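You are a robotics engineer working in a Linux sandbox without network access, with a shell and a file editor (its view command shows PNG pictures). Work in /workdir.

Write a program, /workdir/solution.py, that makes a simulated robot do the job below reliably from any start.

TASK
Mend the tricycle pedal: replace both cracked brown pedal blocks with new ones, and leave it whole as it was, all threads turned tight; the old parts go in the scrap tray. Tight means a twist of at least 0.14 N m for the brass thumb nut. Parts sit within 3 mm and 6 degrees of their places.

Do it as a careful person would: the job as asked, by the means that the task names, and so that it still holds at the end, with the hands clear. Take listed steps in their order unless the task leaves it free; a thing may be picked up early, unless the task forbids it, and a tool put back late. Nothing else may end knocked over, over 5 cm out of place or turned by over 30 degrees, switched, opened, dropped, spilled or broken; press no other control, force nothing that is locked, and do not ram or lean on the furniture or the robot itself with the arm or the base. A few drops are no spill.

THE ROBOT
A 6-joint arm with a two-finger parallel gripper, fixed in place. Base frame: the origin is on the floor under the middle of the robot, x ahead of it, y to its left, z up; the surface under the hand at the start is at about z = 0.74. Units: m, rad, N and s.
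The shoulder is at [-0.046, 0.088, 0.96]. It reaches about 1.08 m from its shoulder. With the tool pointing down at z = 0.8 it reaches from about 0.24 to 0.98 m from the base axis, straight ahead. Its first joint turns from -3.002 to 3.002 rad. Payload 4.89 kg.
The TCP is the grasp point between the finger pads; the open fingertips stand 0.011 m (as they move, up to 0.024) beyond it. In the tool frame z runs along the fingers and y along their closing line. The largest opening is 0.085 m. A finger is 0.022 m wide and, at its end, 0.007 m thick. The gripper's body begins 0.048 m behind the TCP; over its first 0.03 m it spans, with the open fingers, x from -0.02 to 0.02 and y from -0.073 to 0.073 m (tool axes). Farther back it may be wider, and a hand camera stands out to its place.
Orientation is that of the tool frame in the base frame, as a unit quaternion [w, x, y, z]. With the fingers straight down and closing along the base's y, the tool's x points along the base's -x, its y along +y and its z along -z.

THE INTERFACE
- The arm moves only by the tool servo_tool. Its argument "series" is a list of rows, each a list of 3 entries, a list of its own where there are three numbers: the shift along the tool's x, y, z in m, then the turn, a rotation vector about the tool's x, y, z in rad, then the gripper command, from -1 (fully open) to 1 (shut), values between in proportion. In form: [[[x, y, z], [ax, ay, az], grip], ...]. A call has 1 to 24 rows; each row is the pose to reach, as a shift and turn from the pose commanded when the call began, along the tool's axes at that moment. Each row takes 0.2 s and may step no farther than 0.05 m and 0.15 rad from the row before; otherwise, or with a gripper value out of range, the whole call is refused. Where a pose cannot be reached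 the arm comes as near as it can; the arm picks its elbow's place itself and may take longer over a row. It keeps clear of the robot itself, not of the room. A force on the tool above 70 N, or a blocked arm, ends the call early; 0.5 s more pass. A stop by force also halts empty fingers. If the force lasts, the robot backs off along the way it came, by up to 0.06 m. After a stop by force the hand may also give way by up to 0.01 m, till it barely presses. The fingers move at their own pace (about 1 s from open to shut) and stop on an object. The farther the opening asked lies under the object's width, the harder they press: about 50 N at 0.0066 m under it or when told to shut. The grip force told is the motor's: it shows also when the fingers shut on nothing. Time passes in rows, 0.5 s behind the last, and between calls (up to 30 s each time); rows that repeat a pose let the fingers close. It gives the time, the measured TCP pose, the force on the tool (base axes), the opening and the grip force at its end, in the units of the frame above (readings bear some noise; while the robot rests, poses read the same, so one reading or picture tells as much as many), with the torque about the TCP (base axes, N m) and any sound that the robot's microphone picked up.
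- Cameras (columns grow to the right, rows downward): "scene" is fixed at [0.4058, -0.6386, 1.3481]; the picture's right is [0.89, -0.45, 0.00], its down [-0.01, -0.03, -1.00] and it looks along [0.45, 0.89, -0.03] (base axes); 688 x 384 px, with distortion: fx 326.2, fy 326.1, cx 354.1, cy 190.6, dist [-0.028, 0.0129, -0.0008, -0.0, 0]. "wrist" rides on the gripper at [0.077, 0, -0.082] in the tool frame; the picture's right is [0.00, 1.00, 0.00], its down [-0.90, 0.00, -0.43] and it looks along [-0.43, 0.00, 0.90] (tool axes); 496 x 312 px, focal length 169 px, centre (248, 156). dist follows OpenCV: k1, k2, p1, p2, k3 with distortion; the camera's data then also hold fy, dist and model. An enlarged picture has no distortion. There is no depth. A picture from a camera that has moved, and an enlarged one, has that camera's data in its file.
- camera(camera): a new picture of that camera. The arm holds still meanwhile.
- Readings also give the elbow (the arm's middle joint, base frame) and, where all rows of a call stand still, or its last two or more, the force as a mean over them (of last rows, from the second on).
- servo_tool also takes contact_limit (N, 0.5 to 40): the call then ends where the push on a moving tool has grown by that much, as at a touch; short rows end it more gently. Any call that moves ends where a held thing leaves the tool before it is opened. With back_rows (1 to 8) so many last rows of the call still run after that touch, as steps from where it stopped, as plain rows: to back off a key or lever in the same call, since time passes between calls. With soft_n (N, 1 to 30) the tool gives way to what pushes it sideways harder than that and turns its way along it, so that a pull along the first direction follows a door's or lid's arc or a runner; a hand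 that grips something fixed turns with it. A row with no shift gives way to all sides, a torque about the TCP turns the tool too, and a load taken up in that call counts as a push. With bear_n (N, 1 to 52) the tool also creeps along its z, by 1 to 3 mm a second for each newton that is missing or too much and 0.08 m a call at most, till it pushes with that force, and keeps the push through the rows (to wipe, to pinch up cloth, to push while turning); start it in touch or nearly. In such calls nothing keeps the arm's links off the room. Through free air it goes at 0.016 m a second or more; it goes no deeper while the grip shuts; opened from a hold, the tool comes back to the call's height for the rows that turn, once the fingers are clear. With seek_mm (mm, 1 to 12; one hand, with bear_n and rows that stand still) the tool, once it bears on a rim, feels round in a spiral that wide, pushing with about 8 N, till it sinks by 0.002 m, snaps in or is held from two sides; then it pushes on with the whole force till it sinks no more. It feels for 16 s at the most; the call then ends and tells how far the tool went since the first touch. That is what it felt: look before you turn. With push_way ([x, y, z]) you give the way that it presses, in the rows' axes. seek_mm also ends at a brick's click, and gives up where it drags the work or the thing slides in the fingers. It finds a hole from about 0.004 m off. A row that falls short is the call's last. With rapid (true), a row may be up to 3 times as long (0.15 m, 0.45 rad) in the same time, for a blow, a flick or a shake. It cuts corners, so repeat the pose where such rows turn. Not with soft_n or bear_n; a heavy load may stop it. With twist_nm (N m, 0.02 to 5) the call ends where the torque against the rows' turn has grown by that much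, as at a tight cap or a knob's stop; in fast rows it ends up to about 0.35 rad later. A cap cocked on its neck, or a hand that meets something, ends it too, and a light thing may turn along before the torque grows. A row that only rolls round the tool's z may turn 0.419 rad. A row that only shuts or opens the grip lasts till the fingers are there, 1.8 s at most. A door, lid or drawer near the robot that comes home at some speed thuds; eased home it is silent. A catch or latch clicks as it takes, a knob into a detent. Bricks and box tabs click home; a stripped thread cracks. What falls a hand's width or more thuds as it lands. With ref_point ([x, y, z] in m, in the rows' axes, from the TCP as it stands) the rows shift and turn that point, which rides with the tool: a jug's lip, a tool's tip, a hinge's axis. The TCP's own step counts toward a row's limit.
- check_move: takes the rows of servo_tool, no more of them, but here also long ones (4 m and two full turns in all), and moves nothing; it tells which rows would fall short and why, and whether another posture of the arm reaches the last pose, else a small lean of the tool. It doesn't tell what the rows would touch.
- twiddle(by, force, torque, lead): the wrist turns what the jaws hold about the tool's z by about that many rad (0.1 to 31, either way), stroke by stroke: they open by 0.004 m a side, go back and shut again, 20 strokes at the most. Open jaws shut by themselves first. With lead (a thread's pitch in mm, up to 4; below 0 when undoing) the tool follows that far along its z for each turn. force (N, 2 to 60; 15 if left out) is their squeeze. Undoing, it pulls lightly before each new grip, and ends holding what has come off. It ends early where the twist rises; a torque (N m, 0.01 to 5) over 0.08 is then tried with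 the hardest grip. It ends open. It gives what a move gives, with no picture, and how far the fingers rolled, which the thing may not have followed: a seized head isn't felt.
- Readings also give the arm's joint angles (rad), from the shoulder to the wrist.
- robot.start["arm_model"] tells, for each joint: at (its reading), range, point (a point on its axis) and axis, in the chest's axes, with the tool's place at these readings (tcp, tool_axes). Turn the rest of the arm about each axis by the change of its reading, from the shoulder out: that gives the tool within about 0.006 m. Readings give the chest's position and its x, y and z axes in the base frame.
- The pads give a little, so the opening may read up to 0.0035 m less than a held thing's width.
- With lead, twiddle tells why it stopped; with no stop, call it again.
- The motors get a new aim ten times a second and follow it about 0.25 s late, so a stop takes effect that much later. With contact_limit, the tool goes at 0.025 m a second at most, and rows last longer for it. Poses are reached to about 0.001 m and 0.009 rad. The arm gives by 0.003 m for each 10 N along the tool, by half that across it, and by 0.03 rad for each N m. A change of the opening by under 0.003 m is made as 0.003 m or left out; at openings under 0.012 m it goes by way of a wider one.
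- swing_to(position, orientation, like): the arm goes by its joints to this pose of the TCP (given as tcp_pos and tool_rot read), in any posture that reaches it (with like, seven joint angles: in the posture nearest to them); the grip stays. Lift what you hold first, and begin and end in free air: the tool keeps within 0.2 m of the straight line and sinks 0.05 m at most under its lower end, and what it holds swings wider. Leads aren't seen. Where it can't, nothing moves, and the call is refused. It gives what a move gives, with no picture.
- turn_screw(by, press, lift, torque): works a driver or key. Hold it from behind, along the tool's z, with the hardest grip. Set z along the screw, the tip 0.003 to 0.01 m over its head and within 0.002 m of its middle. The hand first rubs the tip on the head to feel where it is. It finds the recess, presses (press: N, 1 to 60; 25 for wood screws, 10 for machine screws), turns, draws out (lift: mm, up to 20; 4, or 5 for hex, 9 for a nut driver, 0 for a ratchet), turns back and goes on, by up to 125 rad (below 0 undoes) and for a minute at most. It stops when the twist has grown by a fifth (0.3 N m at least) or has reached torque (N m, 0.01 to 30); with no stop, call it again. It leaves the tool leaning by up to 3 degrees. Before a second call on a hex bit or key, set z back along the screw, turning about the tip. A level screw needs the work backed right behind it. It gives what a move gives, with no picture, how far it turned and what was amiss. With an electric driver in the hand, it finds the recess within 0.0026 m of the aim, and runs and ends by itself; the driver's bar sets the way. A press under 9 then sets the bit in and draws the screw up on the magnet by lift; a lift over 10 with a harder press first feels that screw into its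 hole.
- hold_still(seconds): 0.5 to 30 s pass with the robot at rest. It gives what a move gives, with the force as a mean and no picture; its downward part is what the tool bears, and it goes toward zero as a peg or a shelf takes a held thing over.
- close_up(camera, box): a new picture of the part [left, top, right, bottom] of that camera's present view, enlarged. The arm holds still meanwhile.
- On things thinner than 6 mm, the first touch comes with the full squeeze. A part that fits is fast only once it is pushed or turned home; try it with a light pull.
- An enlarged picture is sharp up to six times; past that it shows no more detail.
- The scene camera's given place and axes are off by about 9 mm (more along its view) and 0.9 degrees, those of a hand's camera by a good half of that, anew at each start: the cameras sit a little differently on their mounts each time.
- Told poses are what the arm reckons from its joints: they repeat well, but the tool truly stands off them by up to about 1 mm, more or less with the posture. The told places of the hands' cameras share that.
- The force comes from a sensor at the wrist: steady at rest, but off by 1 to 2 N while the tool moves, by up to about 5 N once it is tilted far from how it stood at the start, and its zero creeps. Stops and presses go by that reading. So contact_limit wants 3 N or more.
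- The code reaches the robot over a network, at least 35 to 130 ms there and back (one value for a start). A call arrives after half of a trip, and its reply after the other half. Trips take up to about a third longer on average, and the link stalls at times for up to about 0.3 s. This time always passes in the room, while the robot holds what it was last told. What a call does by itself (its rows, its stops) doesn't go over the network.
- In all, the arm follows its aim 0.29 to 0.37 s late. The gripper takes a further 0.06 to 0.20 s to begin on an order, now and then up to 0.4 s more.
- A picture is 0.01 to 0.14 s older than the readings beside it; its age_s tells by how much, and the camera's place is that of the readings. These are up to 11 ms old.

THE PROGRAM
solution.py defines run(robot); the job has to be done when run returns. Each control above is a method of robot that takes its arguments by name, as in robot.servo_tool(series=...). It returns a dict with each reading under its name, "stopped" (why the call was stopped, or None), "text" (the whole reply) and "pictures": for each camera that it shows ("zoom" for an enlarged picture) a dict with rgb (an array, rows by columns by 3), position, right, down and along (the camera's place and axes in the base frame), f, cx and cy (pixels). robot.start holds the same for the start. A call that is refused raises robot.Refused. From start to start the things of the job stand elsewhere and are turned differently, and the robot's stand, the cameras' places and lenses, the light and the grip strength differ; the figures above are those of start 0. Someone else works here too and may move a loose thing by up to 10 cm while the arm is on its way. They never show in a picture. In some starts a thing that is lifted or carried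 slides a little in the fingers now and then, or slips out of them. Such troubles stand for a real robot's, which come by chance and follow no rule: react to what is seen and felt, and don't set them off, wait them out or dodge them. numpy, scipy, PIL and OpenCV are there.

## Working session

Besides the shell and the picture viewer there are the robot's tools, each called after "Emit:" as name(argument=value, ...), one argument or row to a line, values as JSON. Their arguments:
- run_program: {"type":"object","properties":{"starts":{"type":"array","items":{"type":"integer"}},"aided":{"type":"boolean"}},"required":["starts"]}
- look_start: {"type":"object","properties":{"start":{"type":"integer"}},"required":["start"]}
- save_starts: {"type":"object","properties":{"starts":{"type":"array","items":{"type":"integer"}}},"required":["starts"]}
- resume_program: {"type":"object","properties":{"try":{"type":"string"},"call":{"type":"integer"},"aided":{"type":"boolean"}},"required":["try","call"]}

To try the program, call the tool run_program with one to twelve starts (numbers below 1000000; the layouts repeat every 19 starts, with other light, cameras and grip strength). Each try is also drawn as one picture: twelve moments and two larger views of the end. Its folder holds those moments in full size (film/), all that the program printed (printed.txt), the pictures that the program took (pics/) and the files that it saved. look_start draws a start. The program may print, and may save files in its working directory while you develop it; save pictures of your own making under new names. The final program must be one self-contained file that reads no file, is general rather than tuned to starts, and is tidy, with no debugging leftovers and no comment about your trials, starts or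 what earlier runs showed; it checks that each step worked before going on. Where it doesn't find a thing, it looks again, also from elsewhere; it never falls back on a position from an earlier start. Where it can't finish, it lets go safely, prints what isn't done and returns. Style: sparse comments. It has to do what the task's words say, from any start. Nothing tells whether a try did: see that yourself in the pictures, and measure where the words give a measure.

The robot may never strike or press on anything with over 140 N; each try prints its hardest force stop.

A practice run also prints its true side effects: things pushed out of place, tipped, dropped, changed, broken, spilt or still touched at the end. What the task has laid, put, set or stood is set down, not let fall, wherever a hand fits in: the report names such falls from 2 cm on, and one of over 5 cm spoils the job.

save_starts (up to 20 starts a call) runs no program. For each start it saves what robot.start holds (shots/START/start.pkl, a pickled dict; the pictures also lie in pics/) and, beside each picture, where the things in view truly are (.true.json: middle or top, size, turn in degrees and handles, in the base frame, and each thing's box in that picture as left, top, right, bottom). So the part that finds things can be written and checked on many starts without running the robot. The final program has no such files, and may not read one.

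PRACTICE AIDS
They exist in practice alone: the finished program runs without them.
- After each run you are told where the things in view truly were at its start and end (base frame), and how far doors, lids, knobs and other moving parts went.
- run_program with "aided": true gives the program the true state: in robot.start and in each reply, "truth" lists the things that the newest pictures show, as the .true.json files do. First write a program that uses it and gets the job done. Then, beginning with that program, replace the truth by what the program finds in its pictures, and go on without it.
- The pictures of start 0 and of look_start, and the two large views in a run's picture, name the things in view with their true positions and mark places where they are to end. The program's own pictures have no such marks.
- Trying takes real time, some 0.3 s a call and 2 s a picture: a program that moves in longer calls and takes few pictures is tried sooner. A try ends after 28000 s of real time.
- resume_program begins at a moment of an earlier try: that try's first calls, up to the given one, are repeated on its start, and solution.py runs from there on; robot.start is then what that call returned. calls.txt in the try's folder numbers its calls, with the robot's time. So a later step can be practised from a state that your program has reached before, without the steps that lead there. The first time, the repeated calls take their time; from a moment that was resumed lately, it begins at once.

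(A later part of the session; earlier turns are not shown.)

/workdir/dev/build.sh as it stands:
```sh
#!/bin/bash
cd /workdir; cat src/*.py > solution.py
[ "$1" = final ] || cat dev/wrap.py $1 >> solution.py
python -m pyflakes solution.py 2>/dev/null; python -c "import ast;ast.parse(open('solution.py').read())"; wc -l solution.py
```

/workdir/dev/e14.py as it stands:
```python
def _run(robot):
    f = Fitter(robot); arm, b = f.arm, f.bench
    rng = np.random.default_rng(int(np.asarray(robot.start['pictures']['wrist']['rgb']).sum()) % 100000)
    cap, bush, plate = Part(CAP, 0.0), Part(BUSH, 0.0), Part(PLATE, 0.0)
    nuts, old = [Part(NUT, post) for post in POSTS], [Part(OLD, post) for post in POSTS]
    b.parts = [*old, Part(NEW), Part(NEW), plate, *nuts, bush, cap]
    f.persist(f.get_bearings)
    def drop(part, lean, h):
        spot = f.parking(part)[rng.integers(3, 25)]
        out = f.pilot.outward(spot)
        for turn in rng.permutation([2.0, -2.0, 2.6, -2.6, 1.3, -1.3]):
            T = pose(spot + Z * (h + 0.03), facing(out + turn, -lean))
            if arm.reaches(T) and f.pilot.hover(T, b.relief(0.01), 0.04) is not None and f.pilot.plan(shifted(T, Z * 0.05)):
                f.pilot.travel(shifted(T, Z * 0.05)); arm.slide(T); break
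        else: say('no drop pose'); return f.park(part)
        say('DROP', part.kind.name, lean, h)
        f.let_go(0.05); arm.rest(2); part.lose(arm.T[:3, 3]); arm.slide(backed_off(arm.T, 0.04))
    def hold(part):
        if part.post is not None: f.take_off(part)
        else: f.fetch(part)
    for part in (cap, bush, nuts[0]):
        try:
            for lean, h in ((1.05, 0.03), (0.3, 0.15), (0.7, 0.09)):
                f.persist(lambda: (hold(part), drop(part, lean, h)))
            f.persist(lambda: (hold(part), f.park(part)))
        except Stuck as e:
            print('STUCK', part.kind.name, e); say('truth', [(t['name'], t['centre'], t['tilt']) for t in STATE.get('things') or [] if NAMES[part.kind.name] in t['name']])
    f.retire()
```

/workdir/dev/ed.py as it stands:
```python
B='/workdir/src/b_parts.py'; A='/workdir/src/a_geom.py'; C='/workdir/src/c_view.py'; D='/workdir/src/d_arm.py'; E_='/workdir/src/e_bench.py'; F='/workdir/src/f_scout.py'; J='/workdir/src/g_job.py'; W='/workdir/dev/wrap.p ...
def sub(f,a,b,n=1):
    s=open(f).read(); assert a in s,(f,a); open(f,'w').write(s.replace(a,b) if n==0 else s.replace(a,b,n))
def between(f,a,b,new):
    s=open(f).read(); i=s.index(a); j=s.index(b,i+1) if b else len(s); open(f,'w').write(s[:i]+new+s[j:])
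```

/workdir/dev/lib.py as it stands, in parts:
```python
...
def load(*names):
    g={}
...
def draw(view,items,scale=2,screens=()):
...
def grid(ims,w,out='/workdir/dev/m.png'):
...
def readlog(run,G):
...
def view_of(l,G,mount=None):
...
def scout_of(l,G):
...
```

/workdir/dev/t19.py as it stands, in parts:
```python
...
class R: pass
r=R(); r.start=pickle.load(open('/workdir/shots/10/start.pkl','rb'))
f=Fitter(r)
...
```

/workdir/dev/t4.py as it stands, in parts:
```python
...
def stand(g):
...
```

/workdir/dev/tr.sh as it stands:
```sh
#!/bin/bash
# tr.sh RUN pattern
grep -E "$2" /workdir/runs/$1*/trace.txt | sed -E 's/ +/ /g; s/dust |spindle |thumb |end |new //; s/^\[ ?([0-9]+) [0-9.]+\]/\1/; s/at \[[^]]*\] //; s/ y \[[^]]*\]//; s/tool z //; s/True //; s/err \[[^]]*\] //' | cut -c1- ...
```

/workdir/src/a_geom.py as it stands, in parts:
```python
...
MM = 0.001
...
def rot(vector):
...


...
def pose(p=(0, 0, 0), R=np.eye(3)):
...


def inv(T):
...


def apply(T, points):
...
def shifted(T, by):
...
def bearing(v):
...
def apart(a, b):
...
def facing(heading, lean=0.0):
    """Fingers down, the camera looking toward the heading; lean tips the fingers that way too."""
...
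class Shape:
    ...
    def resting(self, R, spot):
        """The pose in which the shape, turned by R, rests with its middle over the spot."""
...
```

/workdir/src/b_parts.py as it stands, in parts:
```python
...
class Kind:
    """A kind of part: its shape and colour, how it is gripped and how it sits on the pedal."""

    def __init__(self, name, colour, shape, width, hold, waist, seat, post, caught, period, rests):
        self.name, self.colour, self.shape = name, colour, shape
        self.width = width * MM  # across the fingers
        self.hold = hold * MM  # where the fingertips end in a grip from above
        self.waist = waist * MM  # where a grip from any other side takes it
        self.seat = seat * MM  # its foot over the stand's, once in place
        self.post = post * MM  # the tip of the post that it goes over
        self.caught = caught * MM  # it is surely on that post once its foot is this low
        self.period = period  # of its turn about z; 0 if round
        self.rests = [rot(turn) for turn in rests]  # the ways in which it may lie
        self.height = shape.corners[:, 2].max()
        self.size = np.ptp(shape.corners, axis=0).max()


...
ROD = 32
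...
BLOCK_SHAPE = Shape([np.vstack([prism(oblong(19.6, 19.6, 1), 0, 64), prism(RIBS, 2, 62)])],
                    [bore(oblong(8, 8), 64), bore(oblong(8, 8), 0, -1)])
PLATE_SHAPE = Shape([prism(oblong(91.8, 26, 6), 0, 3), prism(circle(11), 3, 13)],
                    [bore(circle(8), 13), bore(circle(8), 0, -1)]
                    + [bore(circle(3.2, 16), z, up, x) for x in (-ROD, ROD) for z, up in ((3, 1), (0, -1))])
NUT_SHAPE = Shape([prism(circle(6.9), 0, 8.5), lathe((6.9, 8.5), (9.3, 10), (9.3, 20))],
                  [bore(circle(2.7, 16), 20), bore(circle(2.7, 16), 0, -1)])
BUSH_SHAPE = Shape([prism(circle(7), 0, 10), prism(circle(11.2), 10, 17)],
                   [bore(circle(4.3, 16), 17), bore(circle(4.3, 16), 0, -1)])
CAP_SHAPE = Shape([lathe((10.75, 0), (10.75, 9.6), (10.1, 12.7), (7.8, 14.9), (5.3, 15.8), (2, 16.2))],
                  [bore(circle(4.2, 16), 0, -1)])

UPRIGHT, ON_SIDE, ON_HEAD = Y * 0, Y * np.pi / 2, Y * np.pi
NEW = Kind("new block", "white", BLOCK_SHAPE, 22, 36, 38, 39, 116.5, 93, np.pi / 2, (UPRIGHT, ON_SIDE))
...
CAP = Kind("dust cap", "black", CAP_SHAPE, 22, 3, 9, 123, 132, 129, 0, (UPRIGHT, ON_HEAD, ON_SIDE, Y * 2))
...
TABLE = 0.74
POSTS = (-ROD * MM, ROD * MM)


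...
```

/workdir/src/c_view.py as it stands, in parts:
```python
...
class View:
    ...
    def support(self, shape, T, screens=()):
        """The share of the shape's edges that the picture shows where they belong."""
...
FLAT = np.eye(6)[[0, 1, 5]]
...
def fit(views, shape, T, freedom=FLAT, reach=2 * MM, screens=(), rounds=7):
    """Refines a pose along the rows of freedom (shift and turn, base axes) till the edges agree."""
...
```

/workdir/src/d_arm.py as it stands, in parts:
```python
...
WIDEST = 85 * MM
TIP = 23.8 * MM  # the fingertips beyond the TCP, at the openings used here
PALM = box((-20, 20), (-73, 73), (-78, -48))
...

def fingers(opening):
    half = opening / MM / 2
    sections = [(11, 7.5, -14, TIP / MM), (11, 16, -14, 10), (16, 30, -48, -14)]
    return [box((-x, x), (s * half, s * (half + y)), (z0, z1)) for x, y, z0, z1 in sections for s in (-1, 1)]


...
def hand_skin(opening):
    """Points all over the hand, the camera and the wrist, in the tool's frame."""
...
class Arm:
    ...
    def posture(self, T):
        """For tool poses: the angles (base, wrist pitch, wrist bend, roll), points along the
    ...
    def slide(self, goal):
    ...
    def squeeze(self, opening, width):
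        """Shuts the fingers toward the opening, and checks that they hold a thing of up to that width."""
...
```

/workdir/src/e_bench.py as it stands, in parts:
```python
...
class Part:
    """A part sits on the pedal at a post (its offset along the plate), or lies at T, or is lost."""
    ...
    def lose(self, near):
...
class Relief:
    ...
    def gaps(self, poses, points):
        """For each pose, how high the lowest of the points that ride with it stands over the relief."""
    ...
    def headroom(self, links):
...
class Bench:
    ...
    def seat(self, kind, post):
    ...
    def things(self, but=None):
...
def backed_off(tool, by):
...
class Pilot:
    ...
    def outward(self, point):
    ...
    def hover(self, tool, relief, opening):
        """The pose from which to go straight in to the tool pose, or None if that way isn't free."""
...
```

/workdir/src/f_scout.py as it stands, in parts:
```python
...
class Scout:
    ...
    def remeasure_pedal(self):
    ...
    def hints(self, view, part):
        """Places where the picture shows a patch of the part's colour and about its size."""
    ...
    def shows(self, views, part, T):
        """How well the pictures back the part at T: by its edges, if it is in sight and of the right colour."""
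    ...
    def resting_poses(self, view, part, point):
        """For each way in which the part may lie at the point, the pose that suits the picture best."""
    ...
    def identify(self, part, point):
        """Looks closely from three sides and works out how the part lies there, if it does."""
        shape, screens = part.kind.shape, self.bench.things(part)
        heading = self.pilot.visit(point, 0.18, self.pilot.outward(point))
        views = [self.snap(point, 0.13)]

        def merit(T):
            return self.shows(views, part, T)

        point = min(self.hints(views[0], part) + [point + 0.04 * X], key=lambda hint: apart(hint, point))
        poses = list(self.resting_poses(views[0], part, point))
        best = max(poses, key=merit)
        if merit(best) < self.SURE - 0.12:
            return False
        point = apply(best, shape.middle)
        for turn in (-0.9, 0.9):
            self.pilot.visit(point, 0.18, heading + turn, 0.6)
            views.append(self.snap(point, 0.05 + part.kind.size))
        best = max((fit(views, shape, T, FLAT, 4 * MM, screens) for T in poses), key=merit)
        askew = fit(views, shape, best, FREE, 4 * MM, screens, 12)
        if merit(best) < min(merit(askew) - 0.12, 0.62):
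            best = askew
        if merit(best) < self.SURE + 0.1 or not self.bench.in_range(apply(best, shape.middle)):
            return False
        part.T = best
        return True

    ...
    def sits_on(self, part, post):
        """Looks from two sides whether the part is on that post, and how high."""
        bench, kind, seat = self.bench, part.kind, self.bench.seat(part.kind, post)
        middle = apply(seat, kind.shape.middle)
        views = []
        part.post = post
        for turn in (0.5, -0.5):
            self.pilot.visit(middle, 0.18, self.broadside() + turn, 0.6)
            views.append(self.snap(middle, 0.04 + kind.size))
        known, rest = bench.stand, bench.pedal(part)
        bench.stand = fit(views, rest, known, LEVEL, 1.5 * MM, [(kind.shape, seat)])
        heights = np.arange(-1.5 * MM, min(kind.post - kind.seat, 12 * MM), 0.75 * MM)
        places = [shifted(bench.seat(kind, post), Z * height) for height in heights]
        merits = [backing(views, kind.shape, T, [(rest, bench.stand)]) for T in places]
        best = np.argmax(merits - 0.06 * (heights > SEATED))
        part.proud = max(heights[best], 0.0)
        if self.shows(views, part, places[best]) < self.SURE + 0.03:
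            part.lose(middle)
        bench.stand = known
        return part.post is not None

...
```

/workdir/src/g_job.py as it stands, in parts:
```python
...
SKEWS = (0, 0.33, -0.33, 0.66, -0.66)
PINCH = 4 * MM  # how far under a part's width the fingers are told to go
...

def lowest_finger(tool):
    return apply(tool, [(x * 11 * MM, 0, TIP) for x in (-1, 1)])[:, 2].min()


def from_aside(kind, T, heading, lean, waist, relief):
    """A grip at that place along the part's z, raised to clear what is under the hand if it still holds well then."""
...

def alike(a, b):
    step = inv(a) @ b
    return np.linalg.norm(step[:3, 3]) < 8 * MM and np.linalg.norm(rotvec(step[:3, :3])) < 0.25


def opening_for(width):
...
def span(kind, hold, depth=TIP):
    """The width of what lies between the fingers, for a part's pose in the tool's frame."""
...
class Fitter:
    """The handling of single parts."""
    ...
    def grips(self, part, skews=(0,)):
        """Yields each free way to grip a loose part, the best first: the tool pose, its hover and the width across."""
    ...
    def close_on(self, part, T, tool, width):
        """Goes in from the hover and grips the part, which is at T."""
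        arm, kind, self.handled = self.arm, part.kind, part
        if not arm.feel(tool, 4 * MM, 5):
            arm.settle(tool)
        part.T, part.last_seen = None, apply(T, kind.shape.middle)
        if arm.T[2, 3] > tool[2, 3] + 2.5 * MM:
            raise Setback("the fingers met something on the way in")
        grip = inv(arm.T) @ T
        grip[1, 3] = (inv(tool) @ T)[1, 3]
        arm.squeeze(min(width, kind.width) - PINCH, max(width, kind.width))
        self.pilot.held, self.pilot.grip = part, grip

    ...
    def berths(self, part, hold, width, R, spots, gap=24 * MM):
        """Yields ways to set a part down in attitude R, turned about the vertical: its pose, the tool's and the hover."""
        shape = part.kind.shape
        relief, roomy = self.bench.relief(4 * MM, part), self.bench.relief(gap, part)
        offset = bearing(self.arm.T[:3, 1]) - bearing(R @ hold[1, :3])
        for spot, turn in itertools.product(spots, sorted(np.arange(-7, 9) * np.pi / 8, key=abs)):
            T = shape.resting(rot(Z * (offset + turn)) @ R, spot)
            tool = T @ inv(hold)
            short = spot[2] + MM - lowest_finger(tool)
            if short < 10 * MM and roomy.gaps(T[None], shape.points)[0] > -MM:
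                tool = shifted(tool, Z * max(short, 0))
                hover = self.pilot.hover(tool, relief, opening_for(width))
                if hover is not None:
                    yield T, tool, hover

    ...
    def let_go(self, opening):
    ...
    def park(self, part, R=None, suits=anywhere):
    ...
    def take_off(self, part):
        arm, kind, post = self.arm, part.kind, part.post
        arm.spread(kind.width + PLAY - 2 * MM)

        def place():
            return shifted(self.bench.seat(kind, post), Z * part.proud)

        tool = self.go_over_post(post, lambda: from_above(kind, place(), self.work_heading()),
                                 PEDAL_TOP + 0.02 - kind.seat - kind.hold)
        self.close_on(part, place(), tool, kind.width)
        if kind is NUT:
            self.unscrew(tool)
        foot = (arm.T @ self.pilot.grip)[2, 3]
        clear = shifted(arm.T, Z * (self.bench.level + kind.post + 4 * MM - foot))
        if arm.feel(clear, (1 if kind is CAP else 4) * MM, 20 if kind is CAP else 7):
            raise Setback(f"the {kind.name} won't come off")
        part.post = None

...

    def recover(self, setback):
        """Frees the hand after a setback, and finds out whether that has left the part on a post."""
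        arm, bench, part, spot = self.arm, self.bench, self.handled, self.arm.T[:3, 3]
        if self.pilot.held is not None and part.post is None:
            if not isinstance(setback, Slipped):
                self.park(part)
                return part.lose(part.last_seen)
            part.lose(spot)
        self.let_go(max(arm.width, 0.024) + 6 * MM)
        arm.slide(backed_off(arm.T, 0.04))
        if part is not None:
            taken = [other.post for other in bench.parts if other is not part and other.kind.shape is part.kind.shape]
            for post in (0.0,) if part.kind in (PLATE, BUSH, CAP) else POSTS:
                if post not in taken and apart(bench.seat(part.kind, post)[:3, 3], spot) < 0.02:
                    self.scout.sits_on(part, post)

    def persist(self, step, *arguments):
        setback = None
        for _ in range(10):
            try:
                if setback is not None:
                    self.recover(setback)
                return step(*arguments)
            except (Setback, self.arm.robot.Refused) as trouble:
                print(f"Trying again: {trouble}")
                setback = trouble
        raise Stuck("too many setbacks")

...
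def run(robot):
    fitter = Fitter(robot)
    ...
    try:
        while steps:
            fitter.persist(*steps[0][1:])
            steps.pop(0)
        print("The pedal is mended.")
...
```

View /workdir/dev/m.png

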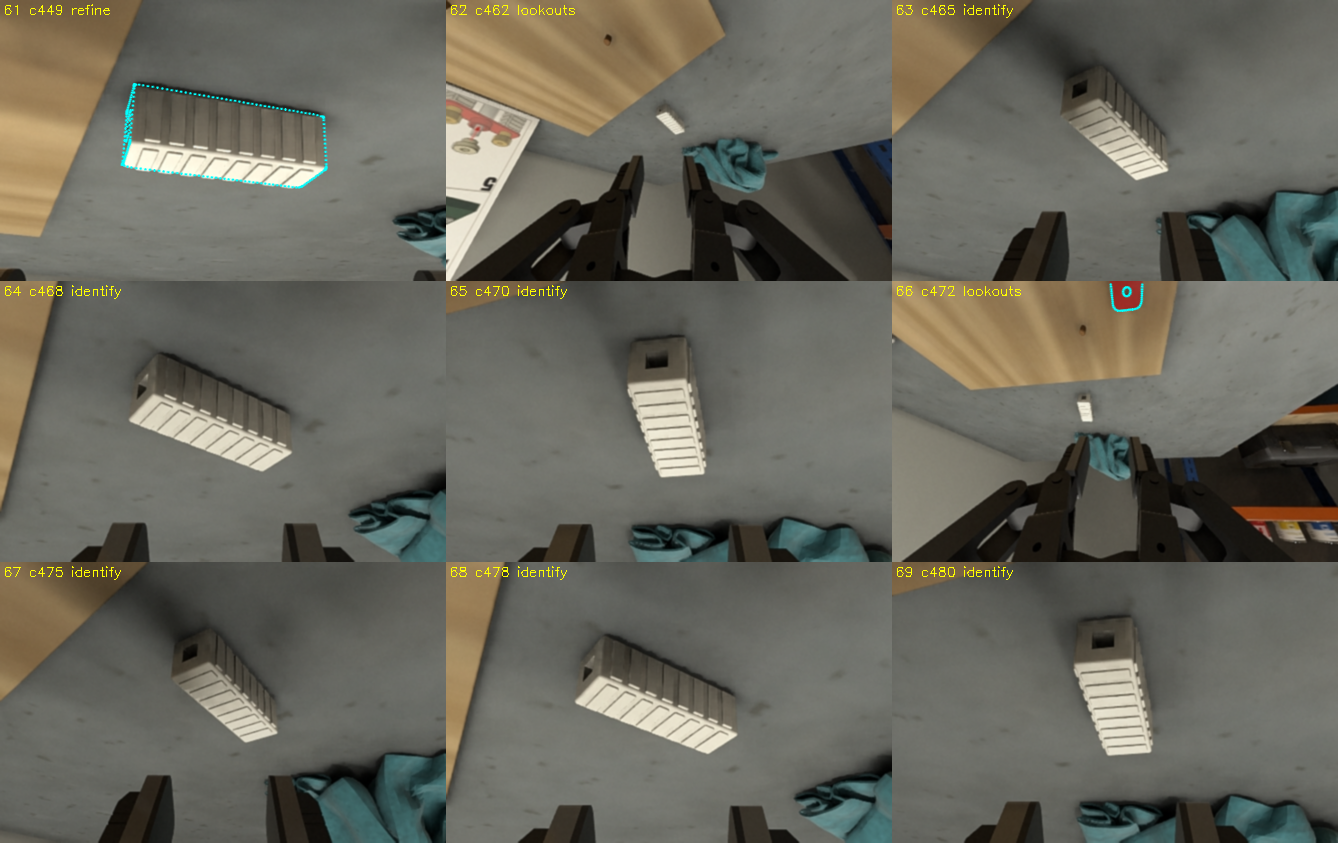

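```bash
cd /workdir/dev; cat > t22.py <<'E'
from lib import *
G=load(); globals().update(G)
class R: pass
r=R(); r.start=pickle.load(open('/workdir/shots/10/start.pkl','rb'))
f=Fitter(r); arm=f.arm
print(arm.hub,arm.hand,arm.link,arm.offset,arm.upper,arm.fore)
L=readlog('028_start10',G); l=L[61]; b=l['bench']; b.seen,b.cluttered=l['cells']
f.bench=f.pilot.bench=b; arm.T=l['T']
p=[p for p in b.parts if p.kind is NEW and p.T is not None][0]
T=p.T; mid=apply(T,NEW.shape.middle); print(mid, np.degrees(bearing(T[:3,2])), np.degrees(f.pilot.outward(mid)))
relief=b.relief(2*MM,p)
for waist in (32,14,50):
  print('waist',waist)
  for h in range(-10,120,10):
    row=[]
    for lean in (0.5,0.65,0.79,0.92,1.07):
        tool=from_aside(NEW,T,np.radians(h),lean,waist*MM,relief); w=span(NEW,inv(tool)@T)
        a,links,res=arm.posture(tool)
        row.append(f"{res:5.2f} hr{relief.headroom(links)*1000:4.0f} g{relief.gaps(tool[None],hand_skin(opening_for(w)))[0]*1000:3.0f} w{w*1000:3.0f}"+('*' if f.pilot.hover(tool,relief,opening_for(w)) is not None else ' '))
    print(h,' | '.join(row))
  
E
python t22.py | head -46
```

```text
[ 0.0601 -0.0001  0.9599] 0.24197491602508395 0.10021871090097681 0.13405252 0.42502995574755525 0.39205550903905434
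[0.7448 0.7934 0.7514] 96.6846282119585 49.20812747516125
waist 32
-10 -0.20 hr 144 g  1 w 67  | -0.20 hr 115 g  1 w 67  | -0.20 hr  94 g  1 w 67  | -0.20 hr  64 g -7 w 67  | -0.20 hr  20 g-26 w 67 
0 -0.20 hr 137 g  1 w 66  | -0.20 hr 106 g  1 w 66  | -0.20 hr  83 g  1 w 66  | -0.20 hr  53 g -7 w 66  | -0.20 hr   9 g-26 w 66 
10 -0.20 hr 131 g  1 w 65  | -0.20 hr 100 g  1 w 65  | -0.20 hr  66 g  1 w 65  | -0.20 hr  45 g -7 w 65  | -0.20 hr   3 g-30 w 65 
20 -0.20 hr 127 g  2 w 67  | -0.20 hr  95 g  1 w 67  |  0.02 hr  62 g  1 w 67  |  0.11 hr  41 g-16 w 67  |  0.07 hr  -1 g-35 w 67 
30 -0.20 hr 118 g  1 w 67  | -0.00 hr  92 g  1 w 67  |  0.22 hr  69 g  1 w 67* |  0.29 hr  35 g-16 w 67  |  0.28 hr  -3 g-35 w 67 
40 -0.20 hr 108 g  1 w 64  |  0.12 hr  76 g  1 w 64* |  0.30 hr  48 g  1 w 64* |  0.37 hr  14 g-16 w 64  |  0.38 hr -27 g-35 w 64 
50 -0.20 hr  89 g  1 w 60  |  0.16 hr  56 g  1 w 60* |  0.32 hr -41 g-12 w 60  |  0.41 hr  -2 g-16 w 60  |  0.42 hr -26 g-35 w 60 
60 -0.20 hr  11 g -1 w 54  |  0.14 hr -19 g  1 w 54  |  0.31 hr -72 g-12 w 54  |  0.37 hr-106 g-30 w 54  |  0.37 hr-148 g-49 w 54 
70 -0.20 hr  -0 g -1 w 43  |  0.03 hr -34 g -2 w 46  |  0.24 hr -68 g-12 w 46  |  0.31 hr-103 g-30 w 46  |  0.30 hr-145 g-49 w 46 
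80 -0.20 hr   5 g -1 w 33  | -0.20 hr -28 g -2 w 36  |  0.09 hr -62 g-12 w 38  |  0.18 hr -96 g-30 w 38  |  0.15 hr-139 g-49 w 38 
90 -0.20 hr  14 g  1 w 26  | -0.20 hr -20 g -2 w 27  | -0.20 hr -52 g-12 w 28  | -0.20 hr -86 g-30 w 28  | -0.20 hr-130 g-49 w 28 
100 -0.20 hr  21 g  1 w 24  | -0.20 hr  -6 g  1 w 24  | -0.20 hr -40 g-12 w 25  | -0.20 hr -72 g-30 w 25  | -0.20 hr-114 g-49 w 25 
110 -0.20 hr  26 g -1 w 31  | -0.20 hr   4 g -2 w 32  | -0.20 hr -22 g-12 w 34  | -0.20 hr -37 g-30 w 35  | -0.20 hr -74 g-49 w 35 
waist 14
-10 -0.20 hr 143 g  1 w101  | -0.20 hr 115 g  1 w101  | -0.20 hr  93 g  1 w101  | -0.20 hr  63 g -7 w101  | -0.20 hr  19 g-26 w101 
0 -0.20 hr 136 g  1 w102  | -0.20 hr 106 g  1 w102  | -0.20 hr  83 g  1 w102  | -0.20 hr  52 g -7 w102  | -0.20 hr   9 g-26 w102 
10 -0.20 hr 131 g  1 w101  | -0.20 hr  99 g  1 w101  | -0.07 hr  66 g  1 w101  |  0.02 hr  45 g -7 w101  | -0.14 hr   3 g-35 w101 
20 -0.20 hr 120 g  2 w102  |  0.05 hr  95 g  1 w102  |  0.22 hr  72 g  1 w102* |  0.27 hr  41 g-16 w102  |  0.25 hr  -1 g-35 w102 
30 -0.20 hr 103 g-10 w100  |  0.20 hr  69 g-11 w100  |  0.33 hr  35 g-12 w100  |  0.38 hr  24 g-30 w100  |  0.38 hr -17 g-49 w100 
40 -0.13 hr  86 g-10 w 71  |  0.27 hr  68 g-11 w 71  |  0.40 hr  34 g-12 w 71  |  0.46 hr  -0 g-30 w 73  |  0.46 hr -41 g-49 w 78 
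50 -0.05 hr   9 g-10 w 53  |  0.30 hr -24 g-11 w 53  |  0.43 hr -41 g-15 w 53  |  0.48 hr -16 g-33 w 55  |  0.49 hr -40 g-52 w 57 
60 -0.12 hr  11 g-10 w 42  |  0.28 hr -38 g -6 w 42  |  0.41 hr -72 g-15 w 42  |  0.47 hr-106 g-33 w 43  |  0.47 hr-147 g-49 w 45 
70 -0.20 hr   2 g  2 w 36  |  0.22 hr -30 g  1 w 36  |  0.35 hr -68 g-15 w 35  |  0.41 hr-102 g-33 w 35  |  0.40 hr-144 g-49 w 36 
80 -0.20 hr   7 g  2 w 30  |  0.07 hr -24 g  1 w 30  |  0.24 hr -61 g-12 w 29  |  0.30 hr -96 g-30 w 29  |  0.28 hr-139 g-49 w 30 
90 -0.20 hr  14 g  1 w 24  | -0.20 hr -15 g  1 w 25  |  0.04 hr -37 g  1 w 24  |  0.14 hr -71 g-16 w 24  |  0.11 hr-115 g-35 w 24 
100 -0.20 hr  22 g  1 w 23  | -0.20 hr  -5 g  1 w 23  | -0.20 hr -24 g  1 w 23  | -0.20 hr -56 g-16 w 23  | -0.20 hr -98 g-35 w 23 
110 -0.20 hr  30 g  1 w 28  | -0.20 hr   8 g  1 w 28  | -0.20 hr  -7 g  1 w 27  | -0.20 hr -36 g-16 w 27  | -0.20 hr -87 g-49 w 28 
waist 50
-10 -0.20 hr 135 g  1 w101  | -0.20 hr 117 g  1 w101  | -0.20 hr  89 g  1 w101  | -0.20 hr  51 g-21 w101  | -0.20 hr   7 g-40 w101 
0 -0.20 hr 128 g  1 w102  | -0.20 hr  98 g  1 w102  | -0.20 hr  76 g  1 w102  | -0.20 hr  53 g -7 w102  | -0.20 hr  10 g-26 w102 
10 -0.20 hr 123 g  1 w101  | -0.20 hr  91 g  1 w101  | -0.20 hr  58 g  1 w101  | -0.20 hr  46 g -7 w101  | -0.20 hr   3 g-26 w101 
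20 -0.20 hr 119 g  2 w102  | -0.20 hr  86 g  1 w102  | -0.20 hr  58 g  1 w102  | -0.20 hr  41 g-16 w102  | -0.20 hr  -1 g-35 w102 
30 -0.20 hr 116 g  1 w100  | -0.20 hr  83 g  1 w100  |  0.01 hr  59 g  1 w100  |  0.13 hr  35 g-16 w100  |  0.12 hr  -6 g-35 w100 
40 -0.20 hr 103 g -1 w 94  | -0.20 hr  75 g  1 w 94  |  0.14 hr  34 g-12 w 94  |  0.23 hr  -0 g-30 w 94  |  0.23 hr -41 g-49 w 94 
50 -0.20 hr 102 g -1 w 70  | -0.14 hr  68 g -2 w 77  |  0.19 hr  34 g-12 w 86  |  0.27 hr -16 g-30 w 86  |  0.28 hr -40 g-49 w 86 
60 -0.20 hr  88 g -1 w 54  | -0.20 hr -23 g -2 w 59  |  0.17 hr -57 g-12 w 65  |  0.26 hr -91 g-30 w 74  |  0.26 hr-148 g-49 w 75 
70 -0.20 hr  14 g -1 w 43  | -0.20 hr -32 g -2 w 46  |  0.08 hr -69 g-12 w 50  |  0.18 hr-103 g-30 w 55  |  0.17 hr-145 g-49 w 62 
80 -0.20 hr   4 g -1 w 33  | -0.20 hr -29 g -2 w 36  | -0.20 hr -62 g-12 w 37  | -0.02 hr -97 g-30 w 41  | -0.09 hr-140 g-49 w 47 
90 -0.20 hr  13 g  1 w 26  | -0.20 hr -21 g -2 w 27  | -0.20 hr -53 g-12 w 28  | -0.20 hr -88 g-30 w 29  | -0.20 hr-131 g-49 w 31 
100 -0.20 hr  20 g  1 w 24  | -0.20 hr  -5 g  1 w 24  | -0.20 hr -41 g-12 w 25  | -0.20 hr -73 g-30 w 25  | -0.20 hr-116 g-49 w 26 
110 -0.20 hr  26 g -1 w 31  | -0.20 hr   2 g -2 w 32  | -0.20 hr -23 g-12 w 34  | -0.20 hr -51 g-30 w 37  | -0.20 hr -77 g-49 w 41 
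```

```bash
cd /workdir/dev; cat > t23.py <<'E'
from lib import *
G=load(); globals().update(G)
L=readlog('028_start10',G)
ims=[]
for ks in ((63,64,65),(67,68,69)):
    l=L[ks[-1]]; sc=scout_of(l,G); b=sc.bench; views=[view_of(L[k],G) for k in ks]
    part=[p for p in b.parts if p.kind is NEW and p.post is None][0]; part.last_seen=np.array([.745,.793,.75])
    shape=NEW.shape; screens=b.things(part)
    point=np.array([0.757,0.816,0.76])
    print([h.round(3) for h in sc.hints(views[0],part)])
    point = min(sc.hints(views[0], part) + [point + 0.04 * X], key=lambda hint: apart(hint, point))
    poses=list(sc.resting_poses(views[0],part,point))
    for T in poses:
        U=fit(views,shape,T,FLAT,4*MM,screens)
        print(apply(T,shape.middle).round(4),round(sc.shows(views[:1],part,T),2),apply(U,shape.middle).round(4),round(np.degrees(bearing(U[:3,2]))),round(sc.shows(views,part,U),2),[round(v.support(shape,U,screens),2) for v in views])
    best=max((fit(views, shape, T, FLAT, 4 * MM, screens) for T in poses), key=lambda T:sc.shows(views,part,T))
    ims+=[draw(v,[(shape,best)],0.9) for v in views]
    print([(t['name'],t['centre']) for t in l['truth'] if 'new' in t['name']])
grid(ims,3)
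E
python t23.py
```

```text
[array([0.756, 0.817, 0.76 ])]
[0.7219 0.7886 0.7726] 0.15 [0.7254 0.7912 0.7726] 0 0.11 [0.19, 0.12, 0.1]
[0.7207 0.7889 0.7726] 0.18 [0.7209 0.7901 0.7726] 0 0.09 [0.21, 0.13, 0.04]
[0.7591 0.8242 0.7514] 0.57 [0.759  0.8241 0.7514] 81 0.5 [0.53, 0.54, 0.42]
[0.7592 0.8239 0.7514] 0.33 [0.7587 0.8241 0.7514] 75 0.35 [0.4, 0.36, 0.3]
[0.7597 0.8235 0.7514] 0.37 [0.7588 0.8228 0.7514] 80 0.49 [0.46, 0.58, 0.43]
[0.7449 0.8086 0.7514] 0.08 [0.7438 0.8126 0.7514] 119 0.16 [0.22, 0.18, 0.19]
[('new white pedal block', [0.758, 0.818, 0.751]), ('new white pedal block', [0.715, 0.419, 0.82])]
[array([0.756, 0.816, 0.76 ])]
[0.7197 0.7856 0.7726] 0.17 [0.723  0.7849 0.7726] 0 0.09 [0.16, 0.09, 0.09]
[0.7217 0.7895 0.7726] 0.14 [0.7241 0.7917 0.7726] 0 0.1 [0.18, 0.12, 0.1]
[0.759  0.824  0.7514] 0.57 [0.759  0.8239 0.7514] 81 0.5 [0.53, 0.58, 0.4]
[0.7601 0.824  0.7514] 0.34 [0.759  0.8239 0.7514] 78 0.43 [0.5, 0.44, 0.36]
[0.7602 0.8233 0.7514] 0.35 [0.7587 0.8228 0.7514] 80 0.49 [0.48, 0.55, 0.43]
[0.7471 0.816  0.7514] 0.22 [0.7481 0.8183 0.7514] 100 0.27 [0.25, 0.28, 0.28]
[('new white pedal block', [0.758, 0.818, 0.751]), ('new white pedal block', [0.715, 0.419, 0.82])]
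```

View /workdir/dev/m.png

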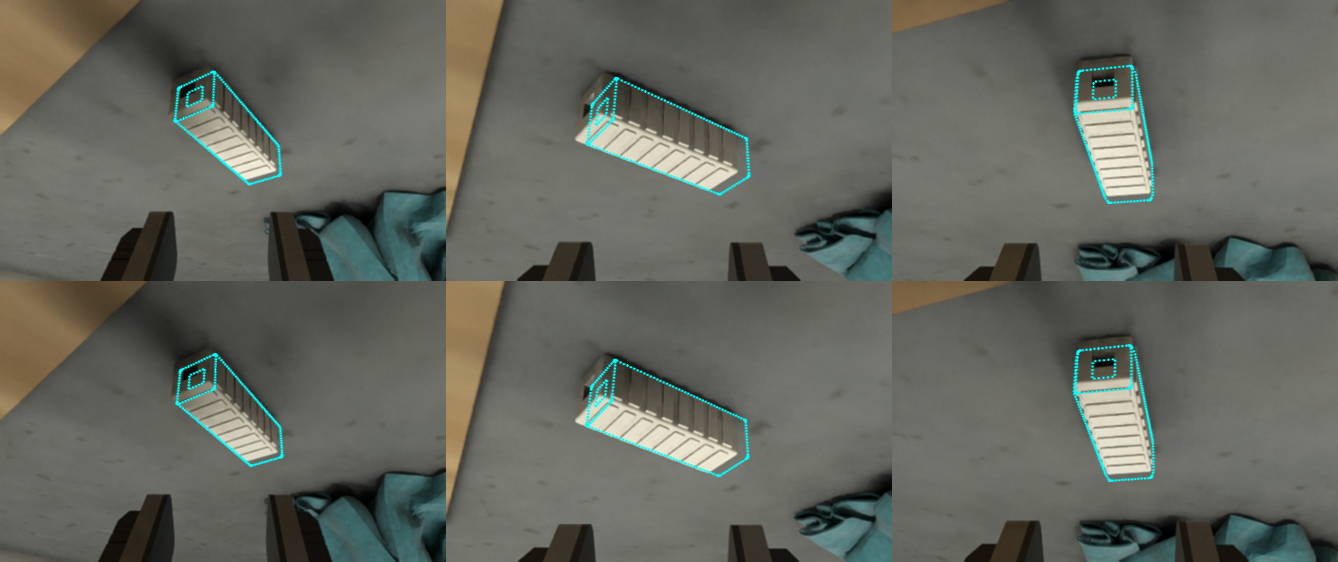

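```bash
cd /workdir/dev; cat > p12.py <<'E'
from ed import *
sub(F,"""        best = max((fit(views, shape, T, FLAT, 4 * MM, screens) for T in poses), key=merit)
""","""        best = max((fit(views, shape, T, FLAT, 4 * MM, screens) for T in poses), key=merit)
        slides = [k * 6 * MM * axis for axis in best[:3, :3].T if abs(axis[2]) < 0.1 for k in (-2, -1, 1, 2)]
        best = max([best] + [fit(views, shape, shifted(best, by), FLAT, 2 * MM, screens) for by in slides], key=merit)
""")
sub(D,"TIP = 23.8 * MM  # the fingertips beyond the TCP, at the openings used here","TIP = 23.8 * MM  # the fingertips beyond the TCP, at small openings")
sub(D,'''def fingers(opening):
    half = opening / MM / 2
    sections = [(11, 7.5, -14, TIP / MM), (11, 16, -14, 10), (16, 30, -48, -14)]
''','''def tip_at(opening):
    """The fingers swing on links, so that they stand shorter when wide open."""
    return TIP - 57 * MM + np.sqrt((57 * MM) ** 2 - (opening / 2 - 5 * MM) ** 2)


def fingers(opening):
    half, tip = opening / MM / 2, tip_at(max(opening - 18 * MM, 10 * MM)) / MM
    sections = [(11, 7.5, -14, tip), (11, 16, -14, tip - 14), (16, 30, -48, -14)]
''')
between(J,"def lowest_finger(tool):","def alike",'''def lowest_finger(tool, width):
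    return apply(tool, [(x * 11 * MM, 0, tip_at(width - PINCH)) for x in (-1, 1)])[:, 2].min()


def from_aside(kind, T, heading, lean, waist, relief):
    """A grip at that place along the part's z, raised to clear what is under the hand if it still holds well then."""
    beyond = (3 if kind is CAP and T[2, 2] < -0.97 else 8) * MM  # a cap has to be laid on its side with no drop
    middle = pose(apply(T, Z * waist), facing(heading, lean))
    width = span(kind, inv(middle) @ T, beyond)
    tip = tip_at(min(width, WIDEST) - PINCH)
    tool = backed_off(middle, tip - beyond)
    gap = relief.gaps(tool[None], hand_skin(opening_for(width)))[0]
    raised = shifted(tool, Z * np.clip(1.5 * MM - gap, 0, 14 * MM))
    return raised if span(kind, inv(raised) @ T, tip - 2.5 * MM) > width - 0.4 * MM else tool


''')
sub(J,"short = spot[2] + MM - lowest_finger(tool)","short = spot[2] + MM - lowest_finger(tool, width)")
sub(J,"        arm.squeeze(min(width, kind.width) - PINCH, max(width, kind.width))","        arm.squeeze(width - PINCH - max(width - kind.width, 0) / 10, max(width, kind.width))")
E
python p12.py; cat > t24.py <<'E'
from lib import *
import time
G=load(); globals().update(G)
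print([round(tip_at(o*MM)*1000,1) for o in (0,18,22,36,64,85)])
class R: pass
r=R(); r.start=pickle.load(open('/workdir/shots/10/start.pkl','rb'))
f=Fitter(r); arm=f.arm
L=readlog('028_start10',G); l=L[61]; b=l['bench']; b.seen,b.cluttered=l['cells']
f.bench=f.pilot.bench=b; arm.T=l['T']
p=[p for p in b.parts if p.kind is NEW and p.T is not None][0]
for T in (p.T, NEW.shape.resting(rot(Z*np.radians(81))@rot(ON_SIDE),np.array([.758,.818,.7405]))):
    p.T=T
    for g in f.grips(p,SKEWS): print('  ',g[0][:3,2].round(2),round(np.degrees(bearing(g[0][:3,2]))),round(g[2]*1000),f.arm.posture(g[0])[2].round(2), (apply(g[0],Z*tip_at(g[2]-PINCH))-apply(T,NEW.shape.middle)).round(4))
    print()
E
python t24.py
```

```text
[np.float64(23.6), np.float64(23.7), np.float64(23.5), np.float64(22.3), np.float64(17.0), np.float64(9.7)]
   [ 0.72  0.34 -0.61] 26 67 0.11 [0.0057 0.0027 0.0084]
   [ 0.43  0.42 -0.8 ] 44 63 0.09 [ 0.0035  0.0034 -0.0027]
```

```bash
cd /workdir; dev/tr.sh 028_start6 "." 150 | awk '$1>=150 && $1<=230 || /Trying/' ; echo; dev/tr.sh 028_start11 "." 150 | sed -n '/== refit cap/,$p'; for s in 0 1 2 3 6 8 11; do echo "S$s: $(grep -E "lowered|strokes|REMEAS" runs/028_start$s/trace.txt | sed -E 's/^\[[^]]*\] //; s/lowered (new |end |thumb |spindle |dust )([a-z]+) (\[[^]]*\]).*/\2 \3/; s/ +/ /g; s/REMEASURED.*/REM/; s/ 0\. \]/]/; s/\[ /[/' | tr '\n' ' ')"; done
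```

```text
184 . servo_tool stopped: stopped in row 7: the held thing left the tool; the commande heard: thud [0.6148 0.2377 0.932 ] [-0.3 -0.9 0.2] 0.0165
Trying again: nothing between the fingers
192 sits_on nut -0.032 False 6.8 0.03 tilt 0.0 true tilt 0
192 == lay_aside nut
204 identify nut [0.502 0.228 0.759] tilt 73.3 true tilt 69 0.67
204 == lay_aside nut

759 == refit cap
759 pick cap [ 0. 0. -1.] width 22
762 refine cap tilt 0.0 true tilt 0 0.9
775 feel False [ 0.1 0.1 -0.1] [0.1867 0.7531 0.9106] [-0.3 0. 0.2] 0.0216
776 feel [0.5 0.1 3.4] [0.1867 0.7531 0.9026] [ 0.4 -0.6 0.8] 0.0216
781 feel [0.2 0.5 3.6] [0.1875 0.7531 0.9026] [ 0. -1. 0.2] 0.0216
786 feel [ 0.6 -0.6 3.3] [0.1871 0.7538 0.9026] [-0.2 -0.7 0. ] 0.0216
791 feel [0.4 0.1 4.3] [0.1863 0.7538 0.9026] [ 0.3 -1. -0.1] 0.0216
794 feel [ 0.6 -0.6 3.5] [0.1859 0.7531 0.9026] [ 0.6 -0.4 0.4] 0.0216
799 feel [ 0.9 -0.6 2.5] [0.1863 0.7524 0.9026] [ 0.9 0. -0.9] 0.0216
804 feel [0. 0.4 3. ] [0.1871 0.7524 0.9026] [ 0.8 -0.5 0.1] 0.0216
809 feel [-0.3 -0.8 2.5] [0.1882 0.7531 0.9026] [-0.4 -0.1 -0.8] 0.0216
814 feel [ 0. -0.1 3.8] [0.1879 0.7539 0.9026] [ 0. -0.8 0.1] 0.0216
819 feel [-0.1 -0.7 3.8] [0.1871 0.7545 0.9026] [-0.3 -0.4 -0.3] 0.0216
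824 feel [-0.2 -0.4 5. ] [0.1862 0.7545 0.9026] [-0.1 -0.6 -0.4] 0.0216
829 feel [0.8 0.3 4.2] [0.1854 0.7539 0.9026] [ 0.8 -0.5 0.1] 0.0216
834 feel [ 0.9 -0.8 3.4] [0.1852 0.7531 0.9026] [0.3 0.1 0.6] 0.0216
839 feel [ 0.6 -0.2 3.6] [0.1854 0.7522 0.9026] [1. 0.2 0.1] 0.0216
844 feel [0.7 0.6 2.3] [0.1862 0.7516 0.9026] [ 1.1 0.2 -1. ] 0.0216
849 feel [0.3 0.2 2.3] [0.1871 0.7516 0.9026] [ 0.9 1.1 -1.2] 0.0216
854 feel False [ 0. 0.2 -0.5] [0.1879 0.7522 0.9026] [ 0.2 0.1 -0.3] 0.0216
854 lowered cap [ 1.2 -0.9 0. ] [0. 0.2 3.5] [ 0.2 0.1 -0.3]
855 . servo_tool stopped: stopped in row 16: the force on the tool changed by as much heard: snap [0.1878 0.7524 0.8989] [-0.4 0.1 -0.1] 0.0216
856 pressed [-0.1 0.3 0.4] [-0.3 0.3 -4.6]
863 sits_on cap 0.0 0.0 0.46 tilt 0.0 true tilt 0
863 == see_scrapped old block
865 refine old block tilt 0.0 true tilt 0 0.93
865 == see_scrapped old block
867 refine old block tilt 0.0 true tilt 0 0.89
The pedal is mended.
868 cpu 35 pictures 87
S0: REM block [0.8 0.] block [0.4 -0.7] plate [0. 0. 0.] nut [0. 0. 0.] strokes 9 nut [0. 0. 0.] strokes 9 bush [-0.8 0.] 
S1: block [0.4 0.7] block [0. 0. 0.] plate [0. 0. 0.] nut [0. 0. 0.] strokes 9 REM nut [0. 0. 0.] strokes 9 bush [-0.4 0.7] 
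S2: block [0. 0. 0.] block [0. 0. 0.] plate [0. 0. 0.] nut [0. 0. 0.] strokes 9 nut [-0.8 0.] strokes 9 bush [0. 0. 0.] 
S3: block [0. 0. 0.] block [0. 0. 0.] plate [0. 0. 0.] nut [0. 0. 0.] strokes 9 nut [0. 0. 0.] strokes 9 REM bush [-0.4 -0.7] 
S6: block [0. 0. 0.] block [-0.8 0.] plate [0. 0. 0.] nut [0. 0. 0.] strokes 9 nut [0. 0. 0.] strokes 9 bush [0. 0. 0.] cap [0. 0. 0.] 
S8: block [0. 0. 0.] block [0. 0. 0.] plate [0. 0. 0.] nut [0. 0. 0.] strokes 9 REM nut [0. 0. 0.] strokes 9 bush [-0.8 0.] cap [0. 0. 0.] 
S11: block [0. 0. 0.] block [0.8 0.] plate [0. 0. 0.] nut [0. 0. 0.] strokes 9 nut [0. 0. 0.] strokes 9 bush [1.2 0.9] cap [1.2 -0.9] 
```

```bash
cd /workdir/dev; cat > p13.py <<'E'
from ed import *
between(J,"    def recover(self, setback):","    def persist",'''    def recover(self, setback):
        """Frees the hand after a setback; at the pedal, sees where that has left it and the part."""
        arm, bench, part, spot = self.arm, self.bench, self.handled, self.arm.T[:3, 3]
        carried = self.pilot.held is not None and part.post is None
        if carried and not isinstance(setback, Slipped):
            self.park(part)
            part.lose(part.last_seen)
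        else:
            if carried:
                part.lose(spot)
            self.let_go(max(arm.width, 0.024) + 6 * MM)
            arm.slide(backed_off(arm.T, 0.04))
        if part is None or apart(spot, bench.stand[:3, 3]) > 0.06:
            return
        self.scout.remeasure_pedal()
        taken = [other.post for other in bench.parts if other is not part and other.kind.shape is part.kind.shape]
        for post in part.kind.posts:
            near = apart(bench.seat(part.kind, post)[:3, 3], spot) < 0.02
            if near and post not in taken and (part.post == post or isinstance(setback, Slipped)):
                self.scout.sits_on(part, post)

''')
sub(B,"""    def __init__(self, name, colour, shape, width, hold, waist, seat, post, caught, period, rests):
        self.name, self.colour, self.shape = name, colour, shape
""","""    def __init__(self, name, colour, shape, posts, width, hold, waist, seat, post_top, caught, period, rests):
        self.name, self.colour, self.shape = name, colour, shape
        self.posts = posts  # where along the pedal such parts sit
""")
sub(B,"self.post = post * MM  # the tip of the post that it goes over","self.post_top = post_top * MM  # the tip of the post that it goes over")
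between(B,"UPRIGHT, ON_SIDE, ON_HEAD =","PITCH =",'''RODS, SPINDLE = (-ROD * MM, ROD * MM), (0.0,)
UPRIGHT, ON_SIDE, ON_HEAD = Y * 0, Y * np.pi / 2, Y * np.pi
ROLLING = (UPRIGHT, ON_HEAD, ON_SIDE)
NEW = Kind("new block", "white", BLOCK_SHAPE, RODS, 22, 36, 38, 39, 116.5, 93, np.pi / 2, (UPRIGHT, ON_SIDE))
OLD = Kind("old block", "brown", BLOCK_SHAPE, RODS, 22, 36, 38, 39, 116.5, 93, np.pi / 2, (UPRIGHT, ON_SIDE))
PLATE = Kind("end plate", "red", PLATE_SHAPE, SPINDLE, 22, 4.5, 3, 103, 132, 111, np.pi, (UPRIGHT, ON_HEAD, X * 1.72))
NUT = Kind("thumb nut", "brass", NUT_SHAPE, RODS, 20, 12, 15, 106, 116.5, 114, 0, (*ROLLING, Y * 1.28))
BUSH = Kind("spindle bush", "white", BUSH_SHAPE, SPINDLE, 23, 10.7, 13.5, 106, 132, 111, 0, (*ROLLING, Y * 1.1))
CAP = Kind("dust cap", "black", CAP_SHAPE, SPINDLE, 22, 3, 9, 123, 132, 129, 0, (*ROLLING, Y * 2))
''')
sub(B,"POSTS = (-ROD * MM, ROD * MM)\n","")
sub(F,"kind.post - kind.seat","kind.post_top - kind.seat")
sub(J,"kind.post - kind.seat","kind.post_top - kind.seat")
sub(J,"kind.post + 4 * MM","kind.post_top + 4 * MM")
between(J,"    cap, bush, plate = Part(CAP","    try:\n        while steps",'''    stack = [Part(kind, post) for kind in (OLD, PLATE, NUT, BUSH, CAP) for post in kind.posts]
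    old, kept = stack[:2], stack[2:]
    fitter.bench.parts = stack + [Part(NEW), Part(NEW)]
    steps = [("find the pedal, the tray and the new blocks", fitter.get_bearings)]
    steps += [(f"take the {part.kind.name} off", fitter.lay_aside, part) for part in reversed(kept)]
    steps += [("put an old block in the scrap tray", fitter.discard, part) for part in old]
    steps += [(f"fit the {kind.name}", fitter.refit, kind, post)
              for kind in (NEW, PLATE, NUT, BUSH, CAP) for post in kind.posts]
    steps += [("see that an old block is in the scrap tray", fitter.see_scrapped, part) for part in old]
''')
E
python p13.py; sed -i 's/POSTS/RODS/g' e14.py e15.py t21.py; grep -n "POSTS\|\.post [-+]" ../src/*.py; cd ..; dev/build.sh; cat dev/e15.py
```

```text
1863 solution.py

def _run(robot):
    f = Fitter(robot); arm, b = f.arm, f.bench
    rng = np.random.default_rng(int(np.asarray(robot.start['pictures']['wrist']['rgb']).sum()) % 100000)
    cap, bush, plate = Part(CAP, 0.0), Part(BUSH, 0.0), Part(PLATE, 0.0)
    nuts, old = [Part(NUT, post) for post in RODS], [Part(OLD, post) for post in RODS]
    b.parts = [*old, Part(NEW), Part(NEW), plate, *nuts, bush, cap]
    f.persist(f.get_bearings)
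    def drop(part, lean, h):
        spot = f.parking(part)[rng.integers(3, 25)]
        out = f.pilot.outward(spot)
        for turn in rng.permutation([2.0, -2.0, 2.6, -2.6, 1.3, -1.3]):
            T = pose(spot + Z * (h + 0.03), facing(out + turn, -lean) if part.kind is NEW or h > 0.12 else facing(out + turn) @ rot(X * lean))
            if arm.reaches(T) and f.pilot.hover(T, b.relief(0.01), 0.04) is not None and f.pilot.plan(shifted(T, Z * 0.05)):
                f.pilot.travel(shifted(T, Z * 0.05)); arm.slide(T); break
        else: say('no drop pose'); return f.park(part)
        say('DROP', part.kind.name, lean, h)
        f.let_go(0.05); arm.rest(2); part.lose(arm.T[:3, 3]); arm.slide(backed_off(arm.T, 0.04))
    def hold(part):
        if part.post is not None: f.take_off(part)
        else: f.fetch(part)
    for part in (cap, bush, *nuts): f.persist(f.lay_aside, part)
    for part in (plate, b.parts[2]):
        try:
            for lean, h in ((1.05, 0.06), (0.3, 0.15), (0.9, 0.14), (1.05, 0.1)):
                f.persist(lambda: (hold(part), drop(part, lean, h)))
            f.persist(lambda: (hold(part), f.park(part)))
        except Stuck as e:
            print('STUCK', part.kind.name, e); say('truth', [(t['name'], t['centre'], t['tilt']) for t in STATE.get('things') or [] if NAMES[part.kind.name] in t['name']])
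    f.retire()
```

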